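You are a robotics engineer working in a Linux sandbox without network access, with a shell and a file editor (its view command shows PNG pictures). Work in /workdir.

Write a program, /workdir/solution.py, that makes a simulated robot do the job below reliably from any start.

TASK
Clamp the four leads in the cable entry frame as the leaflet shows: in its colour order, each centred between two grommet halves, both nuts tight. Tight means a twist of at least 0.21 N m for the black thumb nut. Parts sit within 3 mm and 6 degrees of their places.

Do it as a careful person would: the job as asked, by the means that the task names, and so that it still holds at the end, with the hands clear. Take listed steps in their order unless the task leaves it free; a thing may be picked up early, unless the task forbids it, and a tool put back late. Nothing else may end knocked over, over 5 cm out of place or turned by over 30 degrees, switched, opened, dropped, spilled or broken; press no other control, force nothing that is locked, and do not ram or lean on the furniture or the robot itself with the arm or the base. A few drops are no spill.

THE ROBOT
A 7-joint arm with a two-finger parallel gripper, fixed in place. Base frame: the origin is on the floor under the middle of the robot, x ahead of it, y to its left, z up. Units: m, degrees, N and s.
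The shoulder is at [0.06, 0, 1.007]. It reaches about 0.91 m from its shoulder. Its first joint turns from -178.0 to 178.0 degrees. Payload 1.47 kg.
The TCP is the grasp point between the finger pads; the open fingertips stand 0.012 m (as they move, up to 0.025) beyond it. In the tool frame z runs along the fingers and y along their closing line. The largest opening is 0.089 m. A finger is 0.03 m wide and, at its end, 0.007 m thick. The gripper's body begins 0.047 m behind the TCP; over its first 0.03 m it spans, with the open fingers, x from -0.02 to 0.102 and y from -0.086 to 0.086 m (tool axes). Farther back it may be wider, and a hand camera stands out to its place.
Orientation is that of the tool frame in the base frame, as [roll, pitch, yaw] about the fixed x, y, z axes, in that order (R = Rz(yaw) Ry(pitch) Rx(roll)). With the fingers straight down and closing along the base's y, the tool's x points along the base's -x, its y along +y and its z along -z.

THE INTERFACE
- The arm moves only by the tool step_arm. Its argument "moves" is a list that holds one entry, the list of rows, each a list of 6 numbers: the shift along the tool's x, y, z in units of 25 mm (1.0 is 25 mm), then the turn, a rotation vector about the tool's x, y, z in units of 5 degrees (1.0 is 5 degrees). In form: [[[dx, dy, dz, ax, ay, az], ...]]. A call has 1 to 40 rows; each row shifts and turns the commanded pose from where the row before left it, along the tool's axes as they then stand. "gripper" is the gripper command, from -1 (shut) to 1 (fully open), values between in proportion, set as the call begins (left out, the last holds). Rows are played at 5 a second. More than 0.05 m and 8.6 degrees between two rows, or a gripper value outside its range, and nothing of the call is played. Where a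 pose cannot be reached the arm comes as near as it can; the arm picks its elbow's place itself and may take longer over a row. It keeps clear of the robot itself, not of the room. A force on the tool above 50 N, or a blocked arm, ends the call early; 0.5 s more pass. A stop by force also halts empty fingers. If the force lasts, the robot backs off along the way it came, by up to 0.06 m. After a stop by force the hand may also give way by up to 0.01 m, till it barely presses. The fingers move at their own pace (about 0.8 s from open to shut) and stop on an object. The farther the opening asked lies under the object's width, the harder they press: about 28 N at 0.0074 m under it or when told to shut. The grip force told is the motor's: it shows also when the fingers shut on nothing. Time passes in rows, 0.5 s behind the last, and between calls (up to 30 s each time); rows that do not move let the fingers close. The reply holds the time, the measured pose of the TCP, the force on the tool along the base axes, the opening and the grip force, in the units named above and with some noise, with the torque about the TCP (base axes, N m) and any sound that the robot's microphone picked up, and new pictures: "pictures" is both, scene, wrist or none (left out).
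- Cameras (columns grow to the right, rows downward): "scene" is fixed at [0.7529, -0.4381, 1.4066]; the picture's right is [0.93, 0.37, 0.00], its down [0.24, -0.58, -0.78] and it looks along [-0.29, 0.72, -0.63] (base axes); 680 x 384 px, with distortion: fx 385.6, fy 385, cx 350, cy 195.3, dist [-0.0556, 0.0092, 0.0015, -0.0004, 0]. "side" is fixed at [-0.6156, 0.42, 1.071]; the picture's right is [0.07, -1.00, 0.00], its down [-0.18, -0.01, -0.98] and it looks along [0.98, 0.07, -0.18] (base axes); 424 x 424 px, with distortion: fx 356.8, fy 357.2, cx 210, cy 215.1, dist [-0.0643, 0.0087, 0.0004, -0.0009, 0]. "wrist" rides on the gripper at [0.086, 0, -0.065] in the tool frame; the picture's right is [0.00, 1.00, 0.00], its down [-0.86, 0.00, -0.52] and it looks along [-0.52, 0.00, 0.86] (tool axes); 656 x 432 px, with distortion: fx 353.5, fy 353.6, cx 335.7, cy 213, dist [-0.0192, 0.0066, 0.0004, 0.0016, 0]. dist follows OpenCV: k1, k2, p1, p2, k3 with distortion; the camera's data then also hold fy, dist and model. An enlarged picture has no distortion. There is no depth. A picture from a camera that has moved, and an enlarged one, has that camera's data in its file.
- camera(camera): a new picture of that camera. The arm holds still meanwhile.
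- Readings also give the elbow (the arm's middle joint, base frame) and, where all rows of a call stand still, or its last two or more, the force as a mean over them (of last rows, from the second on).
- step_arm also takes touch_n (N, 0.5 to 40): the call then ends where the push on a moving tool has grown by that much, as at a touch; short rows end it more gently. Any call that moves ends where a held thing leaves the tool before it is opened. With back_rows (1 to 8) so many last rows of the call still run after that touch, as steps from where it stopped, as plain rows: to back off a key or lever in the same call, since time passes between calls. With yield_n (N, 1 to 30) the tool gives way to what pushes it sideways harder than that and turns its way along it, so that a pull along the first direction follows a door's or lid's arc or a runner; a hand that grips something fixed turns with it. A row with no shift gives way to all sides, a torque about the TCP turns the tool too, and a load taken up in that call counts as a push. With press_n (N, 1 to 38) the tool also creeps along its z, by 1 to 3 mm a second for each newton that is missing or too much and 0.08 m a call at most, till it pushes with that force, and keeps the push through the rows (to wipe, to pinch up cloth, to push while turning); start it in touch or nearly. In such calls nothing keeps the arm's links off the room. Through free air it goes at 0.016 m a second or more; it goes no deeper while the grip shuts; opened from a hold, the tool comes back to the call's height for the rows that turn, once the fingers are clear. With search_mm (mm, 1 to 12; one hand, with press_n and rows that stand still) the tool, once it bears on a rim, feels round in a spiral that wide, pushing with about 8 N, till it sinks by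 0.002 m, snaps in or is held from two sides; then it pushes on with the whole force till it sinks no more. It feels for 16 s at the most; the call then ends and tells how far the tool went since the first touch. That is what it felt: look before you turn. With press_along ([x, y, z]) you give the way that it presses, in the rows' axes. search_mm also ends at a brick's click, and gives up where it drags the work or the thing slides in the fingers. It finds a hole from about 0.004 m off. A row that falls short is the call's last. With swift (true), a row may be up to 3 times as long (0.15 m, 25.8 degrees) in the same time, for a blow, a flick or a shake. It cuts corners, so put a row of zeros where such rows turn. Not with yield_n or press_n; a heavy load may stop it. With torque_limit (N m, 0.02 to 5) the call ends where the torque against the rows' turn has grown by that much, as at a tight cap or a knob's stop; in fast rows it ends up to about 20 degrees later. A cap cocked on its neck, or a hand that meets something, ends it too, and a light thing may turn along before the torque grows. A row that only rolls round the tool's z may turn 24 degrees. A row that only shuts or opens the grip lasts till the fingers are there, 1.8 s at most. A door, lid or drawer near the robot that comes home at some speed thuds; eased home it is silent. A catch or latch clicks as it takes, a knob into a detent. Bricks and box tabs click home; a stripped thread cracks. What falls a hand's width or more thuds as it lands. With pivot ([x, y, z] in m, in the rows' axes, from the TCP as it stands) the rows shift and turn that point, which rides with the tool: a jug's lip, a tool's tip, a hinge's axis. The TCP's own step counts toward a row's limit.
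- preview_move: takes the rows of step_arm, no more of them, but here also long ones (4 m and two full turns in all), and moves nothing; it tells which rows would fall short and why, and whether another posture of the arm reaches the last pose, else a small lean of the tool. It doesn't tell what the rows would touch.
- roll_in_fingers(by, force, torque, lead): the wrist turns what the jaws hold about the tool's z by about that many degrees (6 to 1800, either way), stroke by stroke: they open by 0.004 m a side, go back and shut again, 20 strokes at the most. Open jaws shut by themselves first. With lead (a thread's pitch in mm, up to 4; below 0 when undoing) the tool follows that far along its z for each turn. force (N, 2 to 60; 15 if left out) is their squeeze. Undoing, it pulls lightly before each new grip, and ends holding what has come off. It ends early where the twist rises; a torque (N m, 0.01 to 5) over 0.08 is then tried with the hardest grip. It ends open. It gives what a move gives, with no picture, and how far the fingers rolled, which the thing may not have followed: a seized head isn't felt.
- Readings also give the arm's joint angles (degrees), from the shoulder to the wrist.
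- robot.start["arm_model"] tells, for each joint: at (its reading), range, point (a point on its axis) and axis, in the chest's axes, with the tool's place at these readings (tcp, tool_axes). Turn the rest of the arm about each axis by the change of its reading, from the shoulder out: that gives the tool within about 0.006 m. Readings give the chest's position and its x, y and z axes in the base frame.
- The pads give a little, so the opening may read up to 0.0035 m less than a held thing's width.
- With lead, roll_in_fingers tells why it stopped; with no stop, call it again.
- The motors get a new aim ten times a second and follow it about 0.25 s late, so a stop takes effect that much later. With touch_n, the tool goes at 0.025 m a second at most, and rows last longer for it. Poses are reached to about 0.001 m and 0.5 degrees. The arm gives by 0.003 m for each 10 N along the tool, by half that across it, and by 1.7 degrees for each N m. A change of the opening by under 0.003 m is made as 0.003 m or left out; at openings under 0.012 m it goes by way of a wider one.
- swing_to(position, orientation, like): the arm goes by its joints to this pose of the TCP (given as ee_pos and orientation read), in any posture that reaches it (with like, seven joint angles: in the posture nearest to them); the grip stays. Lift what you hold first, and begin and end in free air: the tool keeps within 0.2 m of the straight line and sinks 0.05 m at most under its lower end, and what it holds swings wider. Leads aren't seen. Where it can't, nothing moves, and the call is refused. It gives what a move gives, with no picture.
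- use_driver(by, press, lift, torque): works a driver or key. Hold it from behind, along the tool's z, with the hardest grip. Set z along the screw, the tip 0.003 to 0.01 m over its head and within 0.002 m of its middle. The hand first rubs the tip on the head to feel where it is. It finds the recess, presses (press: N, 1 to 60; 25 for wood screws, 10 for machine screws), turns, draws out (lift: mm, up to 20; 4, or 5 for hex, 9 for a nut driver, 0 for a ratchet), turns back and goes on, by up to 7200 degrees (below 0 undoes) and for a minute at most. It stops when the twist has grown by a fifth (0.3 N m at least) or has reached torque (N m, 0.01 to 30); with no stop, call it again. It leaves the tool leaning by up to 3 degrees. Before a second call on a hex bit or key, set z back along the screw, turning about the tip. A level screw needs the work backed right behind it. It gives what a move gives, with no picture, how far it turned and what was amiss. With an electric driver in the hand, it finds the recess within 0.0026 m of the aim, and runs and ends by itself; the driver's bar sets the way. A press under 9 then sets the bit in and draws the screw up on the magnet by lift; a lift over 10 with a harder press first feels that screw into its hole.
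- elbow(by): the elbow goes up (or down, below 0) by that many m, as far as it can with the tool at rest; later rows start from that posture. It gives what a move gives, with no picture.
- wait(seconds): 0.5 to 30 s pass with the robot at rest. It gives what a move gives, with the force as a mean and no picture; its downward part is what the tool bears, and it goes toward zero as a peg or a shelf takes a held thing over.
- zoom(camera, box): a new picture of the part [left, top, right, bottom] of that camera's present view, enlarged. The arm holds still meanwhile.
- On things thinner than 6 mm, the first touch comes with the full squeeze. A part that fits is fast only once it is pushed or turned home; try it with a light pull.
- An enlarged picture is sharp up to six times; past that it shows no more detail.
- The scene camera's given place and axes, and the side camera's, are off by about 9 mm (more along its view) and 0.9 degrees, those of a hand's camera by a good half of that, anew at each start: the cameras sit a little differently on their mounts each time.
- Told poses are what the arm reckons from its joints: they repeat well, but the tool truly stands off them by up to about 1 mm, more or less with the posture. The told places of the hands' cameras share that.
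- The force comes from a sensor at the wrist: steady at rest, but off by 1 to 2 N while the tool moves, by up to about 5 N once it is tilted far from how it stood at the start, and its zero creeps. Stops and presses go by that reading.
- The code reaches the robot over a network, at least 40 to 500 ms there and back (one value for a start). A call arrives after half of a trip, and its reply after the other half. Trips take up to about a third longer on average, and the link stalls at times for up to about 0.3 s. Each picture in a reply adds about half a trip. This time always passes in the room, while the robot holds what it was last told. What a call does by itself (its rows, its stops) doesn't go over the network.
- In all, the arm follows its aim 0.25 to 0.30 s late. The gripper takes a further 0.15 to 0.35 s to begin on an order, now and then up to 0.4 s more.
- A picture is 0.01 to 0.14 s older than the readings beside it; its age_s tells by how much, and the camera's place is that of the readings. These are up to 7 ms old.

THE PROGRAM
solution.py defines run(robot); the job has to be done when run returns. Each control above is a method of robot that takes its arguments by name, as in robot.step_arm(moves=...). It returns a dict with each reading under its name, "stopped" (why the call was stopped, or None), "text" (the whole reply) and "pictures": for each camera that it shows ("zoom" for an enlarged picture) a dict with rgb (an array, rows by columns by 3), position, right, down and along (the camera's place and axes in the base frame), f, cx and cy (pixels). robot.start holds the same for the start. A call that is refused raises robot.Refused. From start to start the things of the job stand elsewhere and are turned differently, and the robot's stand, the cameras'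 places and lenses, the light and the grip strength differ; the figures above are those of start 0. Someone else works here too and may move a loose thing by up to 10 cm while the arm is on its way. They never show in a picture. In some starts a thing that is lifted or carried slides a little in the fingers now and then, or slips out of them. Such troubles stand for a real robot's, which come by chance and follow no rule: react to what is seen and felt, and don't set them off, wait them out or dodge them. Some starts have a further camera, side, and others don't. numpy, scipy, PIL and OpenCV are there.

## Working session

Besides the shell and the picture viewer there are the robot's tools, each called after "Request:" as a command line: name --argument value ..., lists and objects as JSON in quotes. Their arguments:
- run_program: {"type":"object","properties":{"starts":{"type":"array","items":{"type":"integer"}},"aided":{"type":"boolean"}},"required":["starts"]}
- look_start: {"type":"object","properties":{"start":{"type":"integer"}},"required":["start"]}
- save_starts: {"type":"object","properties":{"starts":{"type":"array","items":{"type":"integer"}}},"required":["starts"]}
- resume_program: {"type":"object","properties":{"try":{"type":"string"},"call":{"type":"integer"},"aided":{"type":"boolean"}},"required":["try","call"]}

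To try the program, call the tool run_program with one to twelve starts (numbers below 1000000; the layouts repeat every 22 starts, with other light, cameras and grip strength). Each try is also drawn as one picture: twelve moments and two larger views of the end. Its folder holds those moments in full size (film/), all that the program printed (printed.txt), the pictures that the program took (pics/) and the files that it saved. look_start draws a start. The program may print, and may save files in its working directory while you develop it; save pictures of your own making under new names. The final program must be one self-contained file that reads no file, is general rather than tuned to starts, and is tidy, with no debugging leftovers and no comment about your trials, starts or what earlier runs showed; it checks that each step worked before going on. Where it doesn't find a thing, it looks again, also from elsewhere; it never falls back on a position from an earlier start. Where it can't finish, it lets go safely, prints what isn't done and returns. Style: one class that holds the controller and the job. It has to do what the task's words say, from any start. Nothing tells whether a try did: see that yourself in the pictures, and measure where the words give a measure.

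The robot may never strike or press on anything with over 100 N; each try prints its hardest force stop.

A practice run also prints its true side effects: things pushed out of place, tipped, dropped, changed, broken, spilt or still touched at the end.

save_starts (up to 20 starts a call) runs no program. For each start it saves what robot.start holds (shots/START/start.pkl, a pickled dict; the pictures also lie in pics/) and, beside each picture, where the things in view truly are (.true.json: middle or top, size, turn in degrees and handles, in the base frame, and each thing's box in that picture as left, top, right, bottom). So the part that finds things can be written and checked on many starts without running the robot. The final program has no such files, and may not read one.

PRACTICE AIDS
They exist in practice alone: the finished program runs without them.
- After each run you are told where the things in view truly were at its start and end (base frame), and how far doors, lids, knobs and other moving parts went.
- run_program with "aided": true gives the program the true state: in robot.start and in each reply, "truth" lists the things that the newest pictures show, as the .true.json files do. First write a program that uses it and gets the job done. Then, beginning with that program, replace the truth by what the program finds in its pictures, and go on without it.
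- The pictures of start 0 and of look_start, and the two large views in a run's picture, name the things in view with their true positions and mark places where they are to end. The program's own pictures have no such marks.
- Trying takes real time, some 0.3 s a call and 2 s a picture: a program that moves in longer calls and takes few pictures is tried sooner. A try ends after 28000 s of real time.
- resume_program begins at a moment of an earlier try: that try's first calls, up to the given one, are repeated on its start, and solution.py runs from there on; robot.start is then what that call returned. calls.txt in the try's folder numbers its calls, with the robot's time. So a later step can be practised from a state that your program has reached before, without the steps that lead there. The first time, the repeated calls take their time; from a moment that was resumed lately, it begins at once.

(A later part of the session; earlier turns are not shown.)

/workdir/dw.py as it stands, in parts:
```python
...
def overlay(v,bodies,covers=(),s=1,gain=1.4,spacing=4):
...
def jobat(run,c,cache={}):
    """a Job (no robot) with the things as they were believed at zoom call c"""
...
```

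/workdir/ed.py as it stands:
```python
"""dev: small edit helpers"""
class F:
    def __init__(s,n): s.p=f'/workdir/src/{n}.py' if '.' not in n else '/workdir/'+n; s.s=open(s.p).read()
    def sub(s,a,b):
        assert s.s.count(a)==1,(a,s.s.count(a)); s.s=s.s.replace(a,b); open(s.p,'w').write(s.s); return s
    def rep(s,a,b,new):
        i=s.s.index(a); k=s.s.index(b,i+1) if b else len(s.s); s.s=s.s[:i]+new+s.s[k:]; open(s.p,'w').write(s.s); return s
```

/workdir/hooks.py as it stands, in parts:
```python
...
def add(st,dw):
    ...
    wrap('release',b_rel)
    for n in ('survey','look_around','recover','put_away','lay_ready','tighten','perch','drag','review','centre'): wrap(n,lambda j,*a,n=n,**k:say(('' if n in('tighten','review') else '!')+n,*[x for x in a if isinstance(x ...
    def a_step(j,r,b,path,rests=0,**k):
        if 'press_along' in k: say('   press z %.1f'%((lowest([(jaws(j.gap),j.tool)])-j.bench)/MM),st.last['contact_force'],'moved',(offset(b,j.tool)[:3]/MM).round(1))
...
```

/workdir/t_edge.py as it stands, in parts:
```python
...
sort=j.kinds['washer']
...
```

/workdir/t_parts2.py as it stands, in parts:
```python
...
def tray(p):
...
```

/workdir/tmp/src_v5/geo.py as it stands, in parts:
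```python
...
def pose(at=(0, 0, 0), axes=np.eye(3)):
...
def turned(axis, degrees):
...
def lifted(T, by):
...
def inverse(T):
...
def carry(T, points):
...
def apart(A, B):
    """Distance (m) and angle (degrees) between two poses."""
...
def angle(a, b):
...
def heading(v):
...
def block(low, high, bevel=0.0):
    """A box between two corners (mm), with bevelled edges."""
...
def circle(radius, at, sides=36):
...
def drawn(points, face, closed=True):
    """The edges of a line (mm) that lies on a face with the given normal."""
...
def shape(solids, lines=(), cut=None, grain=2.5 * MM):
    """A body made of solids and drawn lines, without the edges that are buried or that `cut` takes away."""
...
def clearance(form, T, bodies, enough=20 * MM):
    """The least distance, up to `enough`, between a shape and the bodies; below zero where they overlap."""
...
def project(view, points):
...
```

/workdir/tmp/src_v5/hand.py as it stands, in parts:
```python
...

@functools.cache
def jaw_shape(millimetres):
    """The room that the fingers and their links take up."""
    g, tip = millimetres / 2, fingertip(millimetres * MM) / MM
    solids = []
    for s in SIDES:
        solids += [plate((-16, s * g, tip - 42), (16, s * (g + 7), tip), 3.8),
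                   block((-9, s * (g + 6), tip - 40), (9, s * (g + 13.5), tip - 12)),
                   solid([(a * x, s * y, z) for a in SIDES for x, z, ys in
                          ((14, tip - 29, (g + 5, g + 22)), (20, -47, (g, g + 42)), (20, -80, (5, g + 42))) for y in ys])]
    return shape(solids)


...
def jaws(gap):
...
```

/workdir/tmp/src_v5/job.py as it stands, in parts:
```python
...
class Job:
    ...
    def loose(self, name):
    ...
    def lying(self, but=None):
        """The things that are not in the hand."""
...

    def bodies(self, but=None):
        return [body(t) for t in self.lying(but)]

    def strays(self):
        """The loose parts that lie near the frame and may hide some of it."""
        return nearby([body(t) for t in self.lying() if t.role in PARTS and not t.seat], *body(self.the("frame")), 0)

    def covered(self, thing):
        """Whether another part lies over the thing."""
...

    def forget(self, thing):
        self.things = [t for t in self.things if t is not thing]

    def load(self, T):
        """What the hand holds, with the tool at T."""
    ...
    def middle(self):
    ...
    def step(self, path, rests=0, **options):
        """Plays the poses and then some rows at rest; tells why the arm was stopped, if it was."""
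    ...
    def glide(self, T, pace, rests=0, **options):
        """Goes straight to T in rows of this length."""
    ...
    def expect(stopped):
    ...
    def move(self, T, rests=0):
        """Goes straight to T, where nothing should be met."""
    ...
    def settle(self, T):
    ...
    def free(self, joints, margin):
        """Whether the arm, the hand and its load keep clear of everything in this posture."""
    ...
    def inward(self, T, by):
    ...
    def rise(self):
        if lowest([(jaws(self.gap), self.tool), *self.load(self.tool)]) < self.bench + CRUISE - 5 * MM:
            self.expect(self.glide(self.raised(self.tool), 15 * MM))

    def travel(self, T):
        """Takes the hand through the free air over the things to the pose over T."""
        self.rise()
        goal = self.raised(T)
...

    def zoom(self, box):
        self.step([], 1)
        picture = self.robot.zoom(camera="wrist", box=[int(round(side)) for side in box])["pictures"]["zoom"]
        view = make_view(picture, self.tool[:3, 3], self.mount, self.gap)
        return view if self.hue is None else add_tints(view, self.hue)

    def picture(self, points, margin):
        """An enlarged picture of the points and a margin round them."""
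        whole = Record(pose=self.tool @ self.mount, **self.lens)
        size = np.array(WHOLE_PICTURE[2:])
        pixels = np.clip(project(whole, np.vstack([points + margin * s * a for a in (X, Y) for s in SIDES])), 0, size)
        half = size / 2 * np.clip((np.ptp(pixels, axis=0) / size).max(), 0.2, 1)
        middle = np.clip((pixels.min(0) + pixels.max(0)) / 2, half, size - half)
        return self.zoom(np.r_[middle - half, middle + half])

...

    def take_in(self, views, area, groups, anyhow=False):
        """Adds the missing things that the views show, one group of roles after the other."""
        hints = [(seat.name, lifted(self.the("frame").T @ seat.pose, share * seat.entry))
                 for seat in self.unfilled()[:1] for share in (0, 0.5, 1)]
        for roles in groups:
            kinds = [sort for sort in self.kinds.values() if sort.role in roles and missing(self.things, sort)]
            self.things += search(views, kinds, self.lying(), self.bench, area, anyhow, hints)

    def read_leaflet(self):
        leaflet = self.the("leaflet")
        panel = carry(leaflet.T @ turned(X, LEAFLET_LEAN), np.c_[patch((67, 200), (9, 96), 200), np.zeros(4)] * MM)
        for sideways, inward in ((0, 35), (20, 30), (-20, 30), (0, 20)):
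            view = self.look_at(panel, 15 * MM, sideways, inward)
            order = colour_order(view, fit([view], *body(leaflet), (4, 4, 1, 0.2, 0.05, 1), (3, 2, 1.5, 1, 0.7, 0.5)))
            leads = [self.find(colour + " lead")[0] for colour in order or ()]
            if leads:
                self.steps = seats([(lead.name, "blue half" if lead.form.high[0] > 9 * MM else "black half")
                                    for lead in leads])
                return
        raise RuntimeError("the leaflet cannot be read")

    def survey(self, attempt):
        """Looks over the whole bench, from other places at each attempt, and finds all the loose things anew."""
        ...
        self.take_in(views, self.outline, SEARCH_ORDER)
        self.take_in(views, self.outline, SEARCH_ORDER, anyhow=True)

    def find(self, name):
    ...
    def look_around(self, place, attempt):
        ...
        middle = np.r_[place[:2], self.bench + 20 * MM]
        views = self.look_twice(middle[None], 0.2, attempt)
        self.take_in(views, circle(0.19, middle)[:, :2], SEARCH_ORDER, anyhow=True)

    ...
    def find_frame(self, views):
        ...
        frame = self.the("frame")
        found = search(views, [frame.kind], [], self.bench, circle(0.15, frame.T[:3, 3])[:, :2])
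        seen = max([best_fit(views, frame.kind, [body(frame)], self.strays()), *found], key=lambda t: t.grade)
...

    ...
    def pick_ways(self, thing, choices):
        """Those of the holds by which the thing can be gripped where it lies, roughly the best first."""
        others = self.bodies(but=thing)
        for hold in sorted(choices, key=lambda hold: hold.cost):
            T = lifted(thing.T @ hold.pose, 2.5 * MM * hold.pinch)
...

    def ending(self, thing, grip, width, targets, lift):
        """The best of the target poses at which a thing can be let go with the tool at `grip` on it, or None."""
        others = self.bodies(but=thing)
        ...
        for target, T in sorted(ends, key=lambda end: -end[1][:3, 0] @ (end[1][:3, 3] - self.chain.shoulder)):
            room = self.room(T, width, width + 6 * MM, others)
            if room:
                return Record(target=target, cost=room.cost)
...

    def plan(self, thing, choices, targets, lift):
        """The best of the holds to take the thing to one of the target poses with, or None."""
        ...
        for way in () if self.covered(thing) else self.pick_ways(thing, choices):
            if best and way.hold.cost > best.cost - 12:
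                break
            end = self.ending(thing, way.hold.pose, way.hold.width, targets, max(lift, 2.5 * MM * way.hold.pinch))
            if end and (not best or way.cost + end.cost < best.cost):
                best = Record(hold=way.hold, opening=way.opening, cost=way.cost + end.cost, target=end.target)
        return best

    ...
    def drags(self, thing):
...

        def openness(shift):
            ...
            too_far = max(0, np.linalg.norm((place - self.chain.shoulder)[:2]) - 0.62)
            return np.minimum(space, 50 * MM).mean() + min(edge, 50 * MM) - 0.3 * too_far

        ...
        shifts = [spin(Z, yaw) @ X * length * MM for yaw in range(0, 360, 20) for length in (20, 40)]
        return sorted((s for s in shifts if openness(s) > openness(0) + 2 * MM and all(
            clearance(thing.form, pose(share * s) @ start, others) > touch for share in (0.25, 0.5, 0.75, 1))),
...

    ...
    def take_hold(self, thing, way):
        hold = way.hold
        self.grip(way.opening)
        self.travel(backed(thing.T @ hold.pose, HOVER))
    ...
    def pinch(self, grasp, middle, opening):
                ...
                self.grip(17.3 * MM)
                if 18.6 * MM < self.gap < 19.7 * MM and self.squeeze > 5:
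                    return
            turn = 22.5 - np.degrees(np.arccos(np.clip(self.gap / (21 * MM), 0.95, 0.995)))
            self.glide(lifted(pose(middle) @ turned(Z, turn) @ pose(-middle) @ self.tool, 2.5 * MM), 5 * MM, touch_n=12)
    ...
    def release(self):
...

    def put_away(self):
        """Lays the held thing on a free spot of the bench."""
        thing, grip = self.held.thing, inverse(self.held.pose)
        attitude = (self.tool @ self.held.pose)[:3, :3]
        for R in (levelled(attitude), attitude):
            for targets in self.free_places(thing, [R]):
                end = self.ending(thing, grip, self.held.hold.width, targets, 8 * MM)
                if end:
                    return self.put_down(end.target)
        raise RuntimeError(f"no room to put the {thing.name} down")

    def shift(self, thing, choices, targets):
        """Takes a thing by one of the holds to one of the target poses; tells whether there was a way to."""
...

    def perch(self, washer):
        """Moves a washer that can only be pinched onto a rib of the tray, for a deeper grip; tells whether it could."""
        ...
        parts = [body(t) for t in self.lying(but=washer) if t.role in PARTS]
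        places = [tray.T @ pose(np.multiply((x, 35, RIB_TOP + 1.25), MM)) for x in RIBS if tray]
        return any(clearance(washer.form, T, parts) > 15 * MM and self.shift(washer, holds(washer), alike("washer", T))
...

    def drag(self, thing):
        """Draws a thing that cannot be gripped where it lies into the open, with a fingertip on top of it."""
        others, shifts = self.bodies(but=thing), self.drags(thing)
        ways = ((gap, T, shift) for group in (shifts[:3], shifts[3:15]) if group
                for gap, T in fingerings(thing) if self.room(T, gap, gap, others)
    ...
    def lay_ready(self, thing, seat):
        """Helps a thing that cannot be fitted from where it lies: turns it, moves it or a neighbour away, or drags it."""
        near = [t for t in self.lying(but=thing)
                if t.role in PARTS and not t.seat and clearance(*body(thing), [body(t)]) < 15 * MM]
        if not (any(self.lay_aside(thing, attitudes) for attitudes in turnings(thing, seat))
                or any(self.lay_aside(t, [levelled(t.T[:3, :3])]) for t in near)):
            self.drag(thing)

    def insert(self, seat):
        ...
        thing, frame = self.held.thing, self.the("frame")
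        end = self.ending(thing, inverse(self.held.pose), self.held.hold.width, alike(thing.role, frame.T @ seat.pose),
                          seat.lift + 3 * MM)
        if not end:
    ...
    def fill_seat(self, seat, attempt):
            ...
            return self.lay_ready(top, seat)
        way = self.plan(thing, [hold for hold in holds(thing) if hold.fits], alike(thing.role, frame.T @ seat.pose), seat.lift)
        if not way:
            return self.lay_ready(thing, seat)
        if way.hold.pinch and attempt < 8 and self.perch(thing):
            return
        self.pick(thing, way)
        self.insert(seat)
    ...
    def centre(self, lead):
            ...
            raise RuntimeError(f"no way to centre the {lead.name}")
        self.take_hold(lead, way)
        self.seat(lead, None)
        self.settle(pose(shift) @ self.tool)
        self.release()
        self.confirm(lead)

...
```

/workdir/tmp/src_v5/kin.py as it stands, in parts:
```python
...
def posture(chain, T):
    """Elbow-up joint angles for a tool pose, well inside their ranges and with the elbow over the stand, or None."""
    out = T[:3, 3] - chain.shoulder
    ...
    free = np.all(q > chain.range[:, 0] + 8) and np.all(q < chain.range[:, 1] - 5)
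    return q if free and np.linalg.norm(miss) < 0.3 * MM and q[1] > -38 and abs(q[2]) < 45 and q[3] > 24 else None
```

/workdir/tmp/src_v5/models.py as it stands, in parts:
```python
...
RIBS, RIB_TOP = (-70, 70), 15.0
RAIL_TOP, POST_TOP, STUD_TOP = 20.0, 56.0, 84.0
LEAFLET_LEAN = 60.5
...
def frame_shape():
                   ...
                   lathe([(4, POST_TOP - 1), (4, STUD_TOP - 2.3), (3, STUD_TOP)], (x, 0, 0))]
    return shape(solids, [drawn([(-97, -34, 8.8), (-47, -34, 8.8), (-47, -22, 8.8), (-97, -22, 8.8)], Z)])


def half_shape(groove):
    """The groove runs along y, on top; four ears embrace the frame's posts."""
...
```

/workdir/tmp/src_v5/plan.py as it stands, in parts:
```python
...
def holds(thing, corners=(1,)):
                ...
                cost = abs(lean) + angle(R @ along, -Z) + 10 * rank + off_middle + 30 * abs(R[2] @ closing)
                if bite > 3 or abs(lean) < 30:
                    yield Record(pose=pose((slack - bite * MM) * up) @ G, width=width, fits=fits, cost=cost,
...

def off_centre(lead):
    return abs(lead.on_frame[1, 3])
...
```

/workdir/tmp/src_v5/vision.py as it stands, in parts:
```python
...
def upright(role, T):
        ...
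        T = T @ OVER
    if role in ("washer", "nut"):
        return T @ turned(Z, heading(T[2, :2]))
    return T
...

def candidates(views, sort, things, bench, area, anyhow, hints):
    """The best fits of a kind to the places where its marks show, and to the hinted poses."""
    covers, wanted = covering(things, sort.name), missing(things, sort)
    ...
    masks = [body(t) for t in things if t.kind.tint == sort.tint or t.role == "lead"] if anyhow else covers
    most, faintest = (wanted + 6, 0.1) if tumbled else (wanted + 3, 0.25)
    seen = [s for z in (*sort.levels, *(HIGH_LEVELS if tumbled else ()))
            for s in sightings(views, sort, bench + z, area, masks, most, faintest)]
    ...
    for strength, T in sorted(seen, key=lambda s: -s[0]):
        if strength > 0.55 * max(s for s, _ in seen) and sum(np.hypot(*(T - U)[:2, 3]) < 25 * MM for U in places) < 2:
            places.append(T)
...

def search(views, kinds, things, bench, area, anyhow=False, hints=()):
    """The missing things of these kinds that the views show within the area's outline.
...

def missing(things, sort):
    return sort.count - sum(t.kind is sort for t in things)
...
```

```bash
cd /workdir; cat > tmp/a.py <<'E'
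from dw import *
ims=[]
for c in (841,875,878,885):
    j,at,cs=jobat('044_start130',c); v=at(c)
    ims.append(overlay(v,[body(j.the('frame'))],gain=1.6))
    print(c,posture(j.chain,v.tool))
cv2.imwrite('tmp/a.jpg',np.vstack([np.hstack(ims[:2]),np.hstack(ims[2:])]))
E
./py tmp/a.py
```

```text
841 [   6.6071   20.5035    4.8985  133.3303   97.7244   84.5879 -154.123 ]
875 [   5.9078   51.27      9.75     81.7758   60.2307  110.464  -135.7611]
878 [   5.5023   62.1191   11.1494   76.7385   56.4597  107.1396 -139.8992]
885 [   5.6117   59.8495   10.8737   77.8822   57.2784  107.8314 -139.032 ]
```

View /workdir/tmp/a.jpg

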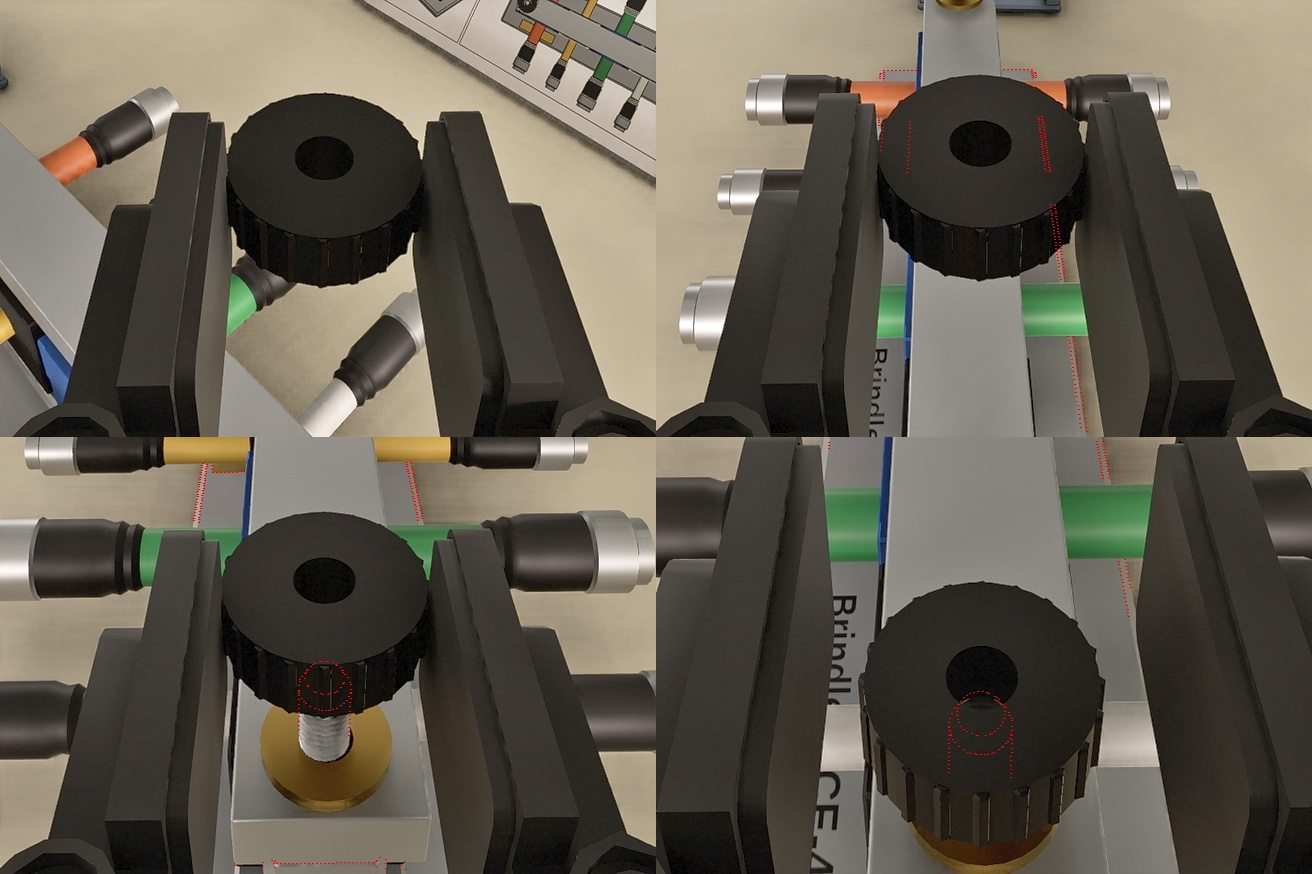

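```bash
cd /workdir; cat > tmp/e.py <<'E'
from ed import F
F('kin').sub('''    """Elbow-up joint angles for a tool pose, well inside their ranges and with the elbow over the stand, or None."""''',
'''    """Joint angles for a tool pose, well inside their ranges, with the elbow up and the wrist bent; or None."""''').sub(
'''    return q if free and np.linalg.norm(miss) < 0.3 * MM and q[1] > -38 and abs(q[2]) < 45 and q[3] > 24 else None''',
'''    easy = q[1] > -38 and abs(q[2]) < 45 and q[3] > 24 and abs(q[5]) > 10
    return q if free and easy and np.linalg.norm(miss) < 0.3 * MM else None''')
F('plan').sub("if bite > 3 or abs(lean) < 30:","if bite > 3 or angle(R @ along, -Z) < 2:").sub('''def off_centre(lead):''','''def under(thing, bodies, margin):
    """Whether one of the bodies lies over the thing, or within a margin of that."""
    return any(clearance(thing.form, lifted(thing.T, by * MM), bodies) < margin for by in range(8, 60, 8))


def off_centre(lead):''')
F('models').sub('''def half_shape(groove):''','''@functools.cache
def label_shape():
    return shape([block((-97, -34, 8), (-47, -22, 8.8))])


@functools.cache
def apron_shape():
    """The room that the leads take up on either side of the frame."""
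    return shape([block((-85, -90, 0), (85, 90, 30))], grain=6 * MM)


def half_shape(groove):''').sub('''    return shape(solids, [drawn([(-97, -34, 8.8), (-47, -34, 8.8), (-47, -22, 8.8), (-97, -22, 8.8)], Z)])''',
'''    return shape(solids, [drawn([(-97, -34, 8.8), (-47, -34, 8.8), (-47, -22, 8.8), (-97, -22, 8.8)], Z)])''')
v=F('vision')
v.sub('''    if role in ("washer", "nut"):
        return T @ turned(Z, heading(T[2, :2]))''','''    if role == "washer" and angle(T[:3, 2], Z) < 6:
        return pose(T[:3, 3])
    if role in ("washer", "nut"):
        return T @ turned(Z, heading(T[2, :2]))''')
v.sub('''    most, faintest = (wanted + 6, 0.1) if tumbled else (wanted + 3, 0.25)
''','''    masks = masks + [(label_shape(), t.T) for t in things if t.role == "frame" and sort.role == "washer"]
    most, faintest, weakest = (wanted + 6, 0.1, 0.2) if tumbled else (wanted + 3, 0.25, 0.55)
''').sub("if strength > 0.55 * max(s for s, _ in seen) and","if strength > weakest * max(s for s, _ in seen) and")
v.rep("def search(views","def missing(",'''def surest(found, things):
    """Those of the sightings that can be trusted and added to the things."""
    new = []
    for thing in sorted(filter(sure, found), key=lambda t: -t.grade):
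        if missing(things + new, thing.kind) and not any(same_place(thing, other) for other in things + new):
            new.append(thing)
    return new


''')
v.sub('''def candidates(views, sort, things, bench, area, anyhow, hints):
    """The best fits of a kind to the places where its marks show, and to the hinted poses."""''','''def candidates(views, sort, things, bench, area, anyhow=False, hints=()):
    """The best fits of a kind to the places in the area where its marks show, and to the hinted poses.

    With `anyhow` it may also have tumbled, or lie on top of other things."""''')
j=F('job')
j.rep("    def covered(self, thing):","    def forget",'''    def covered(self, thing, shift=0 * Z):
        """Whether another part lies over the thing, or would after this shift of it."""
        above = [body(t) for t in self.lying(but=thing) if t.role in PARTS and t.T[2, 3] > thing.T[2, 3] + 4 * MM]
        return under(Record(form=thing.form, T=pose(shift) @ thing.T), above, -1.5 * MM)

''')
j.sub('''            self.expect(self.glide(self.raised(self.tool), 15 * MM))
''','''            self.expect(self.glide(self.raised(self.tool), 15 * MM))
        for _ in range(3):
            if not self.free(self.joints, 5 * MM):
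                self.move(lifted(self.inward(self.tool, 10 * MM), HOVER))
''')
j.sub('''    def zoom(self, box):
        self.step([], 1)
''','''    def zoom(self, box):
        """An enlarged picture, taken once the arm stands still."""
        for _ in range(5):
            before = self.joints
            self.step([], 1)
            if np.abs(self.joints - before).max() < 1:
                break
''')
j.sub('''        whole = Record(pose=self.tool @ self.mount, **self.lens)
        size = np.array(WHOLE_PICTURE[2:])
        pixels = np.clip(project(whole, np.vstack([points + margin * s * a for a in (X, Y) for s in SIDES])), 0, size)
''','''        size = np.array(WHOLE_PICTURE[2:])
        points = np.vstack([points + margin * s * a for a in (X, Y) for s in SIDES])
        pixels = np.clip(self.pixels(self.tool, points), 0, size)
''').sub('''    def picture(self, points, margin):''','''    def pixels(self, T, points):
        """Where the points lie in the whole picture with the tool at T."""
        return project(Record(pose=T @ self.mount, **self.lens), points)

    def overlooks_frame(self, T):
        """Whether the camera has enough of the frame in view while the hand comes down to T."""
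        frame = self.the("frame")
        pixels = self.pixels(lifted(T, 0.09), carry(frame.T, frame.form.points))
        return angle(T[:3, 2], -Z) < 45 and np.all((pixels > 0) & (pixels < WHOLE_PICTURE[2:]), axis=1).mean() > 0.2

    def picture(self, points, margin):''')
j.rep("    def take_in(self","    def read_leaflet",'''    def take_in(self, views, area, groups, anyhow=False):
        """Adds the missing things that the views show, one group of roles after the other; gives all sightings."""
        hints = [(seat.name, lifted(self.the("frame").T @ seat.pose, share * seat.entry))
                 for seat in self.unfilled()[:1] for share in (0, 0.5, 1)]
        found = []
        for roles in groups:
            found += [thing for sort in self.kinds.values() if sort.role in roles and missing(self.things, sort)
                      for thing in candidates(views, sort, self.lying(), self.bench, area, anyhow, hints)]
            self.things += surest(found, self.things)
        return found

    def hunt(self, views, area, attempt):
        """Looks in the views for the missing things, however they lie, and then closely where a part shows faintly."""
        tried = []
        for thing in sorted(self.take_in(views, area, SEARCH_ORDER, anyhow=True), key=lambda t: -t.grade):
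            if (thing.role in PARTS and missing(self.things, thing.kind) and thing.grade > 0.6 and len(tried) < 3
                    and not any(same_place(thing, other) for other in tried + self.lying() if sure(other))):
                tried.append(thing)
                close = self.look_twice(carry(thing.T, thing.form.corners), 45 * MM, attempt)
                self.take_in(close, circle(40 * MM, thing.T[:3, 3])[:, :2], [(thing.role,)], anyhow=True)

''')
j.sub("and not any(same_place(thing, other) for other in tried + self.lying() if sure(other))):","and not any(same_place(thing, other) for other in tried)):")
j.sub("        self.take_in(views, self.outline, SEARCH_ORDER, anyhow=True)\n","        self.hunt(views, self.outline, attempt)\n")
j.sub('''        views = self.look_twice(middle[None], 0.2, attempt)
        self.take_in(views, circle(0.19, middle)[:, :2], SEARCH_ORDER, anyhow=True)''','''        self.hunt(self.look_twice(middle[None], 0.2, attempt), circle(0.19, middle)[:, :2], attempt)''')
j.sub("found = search(views, [frame.kind], [], self.bench,","found = candidates(views, frame.kind, [], self.bench,")
j.sub('''    def ending(self, thing, grip, width, targets, lift):
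        """The best of the target poses at which a thing can be let go with the tool at `grip` on it, or None."""''',
'''    def ending(self, thing, grip, width, targets, lift, fitting=False):
        """The best of the target poses at which a thing can be let go with the tool at `grip` on it, or None."""''')
j.sub("            room = self.room(T, width, width + 6 * MM, others)\n","            room = (not fitting or self.overlooks_frame(T)) and self.room(T, width, width + 6 * MM, others)\n")
j.sub("def plan(self, thing, choices, targets, lift):","def plan(self, thing, choices, targets, lift, fitting=False):")
j.sub('''            end = self.ending(thing, way.hold.pose, way.hold.width, targets, max(lift, 2.5 * MM * way.hold.pinch))
            if end and (not best or way.cost + end.cost < best.cost):
                best = Record(hold=way.hold, opening''','''            end = self.ending(thing, hold.pose, hold.width, targets, max(lift, 2.5 * MM * hold.pinch), fitting)
            if end and (not best or way.cost + end.cost < best.cost):
                best = Record(hold=hold, opening''').sub("            if best and way.hold.cost > best.cost - 12:","            hold = way.hold\n            if best and hold.cost > best.cost - 12:")
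j.sub('''        others = self.bodies(but=thing)
        spots = np.array(''','''        others = self.bodies(but=thing) + [(apron_shape(), self.the("frame").T)]
        spots = np.array(''')
j.sub("return np.minimum(space, 50 * MM).mean() + min(edge, 50 * MM) - 0.3 * too_far","return (np.minimum(space, 50 * MM).mean() + min(edge, 50 * MM) - 0.3 * too_far\n                    - 50 * MM * self.covered(thing, shift))")
j.sub('''        return sorted((s for s in shifts if openness(s) > openness(0) + 2 * MM and all(''','''        least = openness(0 * Z) + 2 * MM
        return sorted((s for s in shifts if openness(s) > least and all(''')
j.sub('''                if 18.6 * MM < self.gap < 19.7 * MM and self.squeeze > 5:
                    return
''','''                if self.gap < 18.6 * MM or self.squeeze < 5:
                    break
                if self.gap < 19.7 * MM:
                    return
''')
j.rep("    def put_away(self):","    def shift(",'''    def put_away(self):
        """Lays the held thing on a free spot of the bench, if it can be the way up that it was found."""
        thing, grip = self.held.thing, inverse(self.held.pose)
        found, now = thing.T[:3, :3], (self.tool @ self.held.pose)[:3, :3]
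        for R in [levelled(found), found] + [levelled(now), now] * (thing.role not in ("lead", "bar")):
            for targets in self.free_places(thing, [R]):
                end = self.ending(thing, grip, self.held.hold.width, targets, 8 * MM)
                if end:
                    return self.put_down(end.target)
        raise RuntimeError(f"no room to put the {thing.name} down")

''')
j.sub("places = [tray.T @ pose(np.multiply((x, 35, RIB_TOP + 1.25), MM)) for x in RIBS if tray]","places = [tray.T @ pose(np.multiply((x, y, RIB_TOP + 1.25), MM)) for x in RIBS for y in (26, 43) if tray]")
j.sub('''    def drag(self, thing):
        """Draws a thing that cannot be gripped where it lies into the open, with a fingertip on top of it."""
        others, shifts = self.bodies(but=thing), self.drags(thing)
''','''    def slide(self, thing, way, shift):
        """Grips a thing and shifts it without lifting it."""
        self.take_hold(thing, way)
        self.seat(thing, None)
        self.settle(pose(shift) @ self.tool)
        self.release()

    def draw_out(self, thing):
        """Draws a thing that cannot be lifted from where it lies into the open, if it can be between the jaws."""
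        others, shifts = self.bodies(but=thing), self.drags(thing)
        for way, shift in itertools.product(itertools.islice(self.pick_ways(thing, holds(thing)), 8), shifts[:6]):
            if self.room(pose(shift) @ thing.T @ way.hold.pose, way.hold.width, way.opening, others):
                return self.slide(thing, way, shift + 1.5 * MM * Z)
        self.drag(thing, shifts)

    def drag(self, thing, shifts):
        """Moves a thing by one of the shifts with a fingertip on top of it."""
        others = self.bodies(but=thing)
''')
j.sub('''        if not (any(self.lay_aside(thing, attitudes) for attitudes in turnings(thing, seat))
                or any(self.lay_aside(t, [levelled(t.T[:3, :3])]) for t in near)):
            self.drag(thing)
''','''        if not (any(self.lay_aside(thing, axes) for axes in turnings(thing, seat)) or self.clear_away(near)):
            self.draw_out(thing)
''').sub('''        near = [t for t in self.lying(but=thing)
                if t.role in PARTS and not t.seat and clearance(*body(thing), [body(t)]) < 15 * MM]
''','''        near = [t for t in self.spares(but=thing) if clearance(*body(thing), [body(t)]) < 15 * MM]
''').sub('''    def perch(self, washer):''','''    def clear_away(self, things):
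        """Moves one of the things to a free spot; tells whether there was a way to."""
        return any(self.lay_aside(thing, [levelled(thing.T[:3, :3])]) for thing in things)

    def perch(self, washer):''')
j.sub('''        return nearby([body(t) for t in self.lying() if t.role in PARTS and not t.seat], *body(self.the("frame")), 0)''',
'''        return nearby([body(t) for t in self.spares()], *body(self.the("frame")), 0)''').sub('''    def bodies(self, but=None):''','''    def spares(self, but=None):
        """The parts that lie about loose."""
        return [t for t in self.lying(but) if t.role in PARTS and not t.seat]

    def bodies(self, but=None):''')
j.sub('''        end = self.ending(thing, inverse(self.held.pose), self.held.hold.width, alike(thing.role, frame.T @ seat.pose),
                          seat.lift + 3 * MM)''','''        end = self.ending(thing, inverse(self.held.pose), self.held.hold.width, alike(thing.role, frame.T @ seat.pose),
                          seat.lift + 3 * MM, fitting=True)''')
j.sub('''        way = self.plan(thing, [hold for hold in holds(thing) if hold.fits], alike(thing.role, frame.T @ seat.pose), seat.lift)
''','''        place = frame.T @ seat.pose
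        if attempt < 6 and self.clear_away(t for t in self.spares(but=thing) if under(t, [(thing.form, place)], 6 * MM)):
            return
        way = self.plan(thing, [hold for hold in holds(thing) if hold.fits], alike(thing.role, place), seat.lift, True)
''')
j.sub('''        self.take_hold(lead, way)
        self.seat(lead, None)
        self.settle(pose(shift) @ self.tool)
        self.release()
        self.confirm(lead)''','''        self.slide(lead, way, shift)
        self.confirm(lead)''')
F('hooks.py').sub("'perch','drag','review','centre')","'perch','drag','draw_out','review','centre')").sub("    def a_step(","    wrap('clear_away',None,lambda j,r,b,*a:r and say('!cleared away'))\n    def a_step(")
E
./py tmp/e.py && ./py t_edge.py v; grep -n "search(" src/*.py
```

```text
0.01 [(0.89, 61), (0.44, 286), (0.31, 285), (0.3, 285), (0.23, 5), (0.19, 396), (0.17, 318)]
0.024 [(0.82, 62), (0.31, 284), (0.3, 285), (0.25, 392), (0.24, 279), (0.22, 5), (0.19, 308)]
812 11 [(1.46, 61, 8), (1.48, 61, 7)] true 1.19 2.2s
0.01 [(0.55, 290), (0.44, 288), (0.36, 289), (0.3, 297), (0.23, 2), (0.23, 401), (0.19, 381)]
0.024 [(0.5, 283), (0.38, 284), (0.3, 286), (0.26, 399), (0.25, 5), (0.22, 280), (0.18, 389)]
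920 9 [] true 1.1 2.1s
0.01 [(0.43, 285), (0.42, 284), (0.26, 5), (0.25, 408), (0.23, 287), (0.21, 496), (0.21, 286)]
0.024 [(0.4, 279), (0.36, 285), (0.24, 6), (0.23, 392), (0.23, 282), (0.21, 495), (0.2, 298)]
947 11 [(1.2, 0, 86)] true 1.22 2.0s
0.01 [(0.57, 290), (0.45, 284), (0.33, 288), (0.22, 399), (0.22, 1), (0.18, 308), (0.18, 378)]
0.024 [(0.56, 284), (0.32, 277), (0.26, 396), (0.25, 5), (0.2, 278), (0.17, 302), (0.15, 500)]
980 9 [(1.06, 1, 87)] true 1.06 2.6s
0.01 [(0.44, 285), (0.39, 282), (0.25, 409), (0.25, 283), (0.24, 5), (0.22, 496), (0.17, 300)]
0.024 [(0.41, 279), (0.37, 283), (0.26, 394), (0.24, 285), (0.23, 493), (0.22, 5), (0.2, 298)]
1016 11 [] true 1.15 1.4s
```

```bash
cd /workdir; cat > tmp/a.py <<'E'
from dw import *
import dw
run='044_start114'
j,at,cs=jobat(run,947)
meta=pickle.load(open(f'runs/{run}/meta.pk','rb'))
W=[T for n,i,T,s in meta[1712]['things'] if n=='washer' and not s][0]
sort=j.kinds['washer']
bf=dw.best_fit
def b2(*a):
    t=bf(*a); print('   ',len(a[2]),round(float(t.grade),2),round(apart(t.T,W)[0]/MM),round(angle(t.T[:3,2],Z)),round((t.T[2,3]-j.bench)/MM)); return t
dw.best_fit=b2
for a,b in ((920,944),(1016,1046)):
    views=[at(c) for c in cs if a<=c<=b]
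    print(a); c=candidates(views,sort,j.things,j.bench,j.outline,True,[])
E
./py tmp/a.py
```

```text
920
    1 0.0 289 0 10
    1 0.75 278 23 32
    1 0.0 286 0 24
    1 0.0 297 0 10
    1 0.72 269 17 48
    1 0.68 386 22 47
    1 0.0 399 0 24
    18 0.85 279 73 31
    18 0.94 278 67 32
    18 0.94 279 66 33
    18 0.85 269 62 47
    18 0.77 271 32 46
    18 0.98 385 64 51
    18 1.01 385 64 51
1016
    1 0.0 279 0 24
    1 0.0 282 0 10
    1 0.79 279 14 47
    1 0.67 495 15 36
    1 0.0 394 0 24
    1 0.0 410 0 10
    1 0.0 382 0 36
    18 0.9 278 30 45
    18 0.88 278 31 44
    18 0.67 495 32 36
    18 0.0 279 65 24
```

```bash
cd /workdir; cat > tmp/e.py <<'E'
from ed import F
v=F('vision')
v.rep("    masks = [body(t) for t in things if t.kind.tint","    seen = [s for z",'''    confusing = [body(t) for t in things if t.kind.tint == sort.tint or t.role in ("lead", "leaflet")]
    label = [(label_shape(), t.T) for t in things if t.role == "frame" and sort.role == "washer"]
    masks = label + (confusing if anyhow else covers)
    most, faintest, weakest = (wanted + 9, 0.1, 0.2) if tumbled else (wanted + 3, 0.25, 0.55)
''')
v.sub("free = ~silhouette(view, covers, 1)","free = ~silhouette(view, covers, 2)")
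E
./py tmp/e.py && ./py t_edge.py; cat t_drop.py | head -40; cat t_find.py
```

```text
812 11 [(1.46, 61, 8), (1.48, 61, 7), (1.2, 0, 89)] true 1.19 2.8s
920 9 [(1.06, 1, 87), (1.09, 1, 87)] true 1.1 2.2s
947 11 [(1.2, 0, 86), (1.22, 0, 86)] true 1.22 3.0s
980 9 [(1.06, 1, 87), (1.06, 1, 87)] true 1.06 2.5s
1016 11 [(1.1, 1, 85), (1.12, 1, 85)] true 1.15 2.8s
"""re-finding of dropped things on saved views"""
from dw import *
K=catalogue()
def case(run,state,name,c0,c1,reach=.17,show=None):
    j,at,cs=replay(run,state); vs=[at(c) for c in cs if c0<c<=c1]
    for t in j.things: t.kind=K[t.name]
    th=[t for t in j.things]; 
    if not missing(th,K[name]): th.remove(min([t for t in th if t.name==name and not t.seat],key=lambda t:abs(t.T[2,2])))
    mid=j.middle() if len(vs)>2 else np.mean([on_level(v,j.bench+.02) for v in vs],axis=0)
    t0=time.time(); r=search(vs,[K[name]],th,j.bench,j.outline if len(vs)>2 else circle(reach,mid)[:,:2],True)
    print(run,c1,len(vs),[('r%.0f z%.1f'%(100*np.linalg.norm(t.T[:2,3]-[.06,0]),(t.T[2,3]-j.bench)/MM),t.T[2,:3].round(2),round(t.grade,2)) for t in r],'%.1fs'%(time.time()-t0),flush=True)
def on_level(v,z):
    d=rays(v,v.centre); return v.pose[:3,3]+d*(z-v.pose[2,3])/d[2]
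if __name__=='__main__':
    for a,b in ((491,500),(500,527),(539,545),(545,554),(554,587),(593,620),(626,632),(680,713),(752,758)): case('037',545,'blue half',a,b)
    case('037',322,'blue half',322,332); case('037',390,'black half',390,401)
from dw import *
for s in [int(a) for a in sys.argv[1:]] or range(22):
    vs=survey(s); t0=time.time(); mid=np.array([0.06,0,0])+spin(Z,HEAD[s])@[0.5,0,0]
    things=search(vs,[],0.74,mid,0.68)
    def d(t): return '%s r%.0f z%.0f t%.0f'%(t.name[:2],100*np.linalg.norm(t.T[:2,3]-[.06,0]),(t.T[2,3]-.74)*1e3,angle(t.T[:3,2],Z))
    print(s,'%.0fs'%(time.time()-t0),'missing',[n for n in catalogue() if missing(things,n)],'weak',[(t.name,round(float(t.grade),2)) for t in things if t.grade<(1 if t.role=='rack' else 1.27)],'up',[int(sum(t.T[2,2]>0 for t in things if t.name==n)) for n in('blue half','black half')],'|'.join(d(t) for t in things if t.role in('bar','nut','washer')),'thick',''.join(sorted(t.name[0] for t in things if t.role=='lead' and t.form.high[0]>.009)),flush=True)
    pickle.dump([(t.name,0 if t.form is catalogue()[t.name].forms[0] else 1,t.T) for t in things],open(f'tmp/things{s}.pk','wb'))
```

```bash
cd /workdir; cat > tmp/e.py <<'E'
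from ed import F
j=F('job')
j.rep("    def perch(self, washer):","    def slide(",'''    def perch(self, washer):
        """Moves a washer that can only be pinched onto a narrow ledge, for a deeper grip; tells whether it could."""
        parts, choices = [body(t) for t in self.spares(but=washer)], list(holds(washer))
        places = [self.the(name).T @ pose(np.add(ledge, 1.25 * Z) * MM) for name, ledge in LEDGES if self.the(name)]
        return any(clearance(washer.form, T, parts) > 15 * MM and self.shift(washer, choices, alike("washer", T))
                   for T in places)

''')
j.sub('''        if not way:
            return self.lay_ready(thing, seat)
        if way.hold.pinch and attempt < 8 and self.perch(thing):
            return
''','''        flat = thing.role == "washer" and thing.T[2, 3] < self.bench + 10 * MM
        if flat and (not way or way.hold.pinch and attempt < 8) and self.perch(thing):
            return
        if not way:
            return self.lay_ready(thing, seat)
''')
F('models').sub('''RAIL_TOP, POST_TOP''','''LEDGES = ([("tray", (x, y, RIB_TOP)) for y in (35, 22, 48) for x in RIBS]
          + [("rack", (x, y, 18)) for x in (0, -50, 50) for y in (-34, 34)])
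RAIL_TOP, POST_TOP''')
E
./py tmp/e.py; cat > tmp/a.py <<'E'
from dw import *
# overhead poses still reachable?
j,at,cs=jobat('044_start129',657)
for r in sorted({x for ring in RINGS for x in ring}|{.58}): print(r,posture(j.chain,j.overhead(r,0)))
bar=j.the('bar'); print(j.covered(bar)); t0=time.time(); sh=j.drags(bar); print(np.array(sh[:6])/MM,time.time()-t0)
Job.slide=lambda j,t,w,s:print('slide',s/MM,angle((t.T@w.hold.pose)[:3,2],-Z),w.hold.pose[:3,3]/MM)
j.draw_out(bar)
j,at,cs=jobat('044_start110',298); t=j.the('green lead'); seat=j.unfilled()[0]
w=j.plan(t,[h for h in holds(t) if h.fits],alike('lead',j.the('frame').T@seat.pose),seat.lift,True); print(w and (angle((t.T@w.hold.pose)[:3,2],-Z),w.cost))
Job.pick=lambda j,t,w:print('pick',t.name,angle((t.T@w.hold.pose)[:3,2],-Z),w.hold.pose[:3,3]/MM,w.cost); Job.put_down=lambda j,T:print('put',T[:3,3])
t0=time.time(); j.lay_ready(t,seat); print(time.time()-t0)
j,at,cs=jobat('044_start114',589); t=min(j.loose('washer'),key=lambda t:t.T[2,3]); t.T=upright('washer',t.T);t0=time.time(); print(j.perch(t),time.time()-t0)
E
./py tmp/a.py
```

```text
0.44 [  5.2889 -33.0537   0.0005 132.2613  -0.0022  64.9807  -0.0034]
0.45 [  5.2891 -31.9445   0.0004 132.6332  -0.002   61.5996  -0.0034]
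0.48 [  5.2896 -28.0881   0.0003 133.3823  -0.0014  51.2941  -0.0038]
0.57 [  5.2903 -11.7829  -0.     124.3723   0.0001  36.3989  -0.0046]
0.58 [  5.2902  -9.8539  -0.     122.4622   0.0002  36.38    -0.0045]
0.62 [  5.29    -2.2216  -0.     114.3579   0.0001  36.852   -0.0042]
0.66 [  5.2898   5.4056  -0.     105.3988  -0.0001  38.1838  -0.0038]
True
[[ 20.       0.       0.    ]
 [ 40.       0.       0.    ]
 [-20.       0.       0.    ]
 [-18.7939  -6.8404   0.    ]
 [-37.5877 -13.6808   0.    ]
 [-15.3209 -12.8558   0.    ]] 0.34708309173583984
slide [20.   0.   1.5] 2.01883353121305 [ 0.      0.     19.7717]
None
pick green lead 13.84554173036398 [ 0.     -0.7359 21.7377] 61.33546536945132
put [0.2888 0.4447 0.7509]
0.5069189071655273
pick washer 0.0 [-6.0622 -3.5    23.9795] 81.13727182610099
put [0.7363 0.2706 0.7559]
True 10.968270778656006
```

```bash
cd /workdir; python3 build.py; python3 -m pyflakes tmp/built.py 2>&1 | head; cat solution.py
```

```text
lines 2018 unused []
long [(472, 122), (757, 125), (835, 126), (874, 121), (878, 121), (1666, 121), (1757, 123), (1772, 122), (1797, 121), (1807, 122), (1879, 121)]
python3.13: No module named pyflakes
import sys; sys.path.insert(0,'/workdir')
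import tracer
def run(robot):
    tracer.go(robot,maxtrouble=12,maxtime=3300,maxattempt=10)
```

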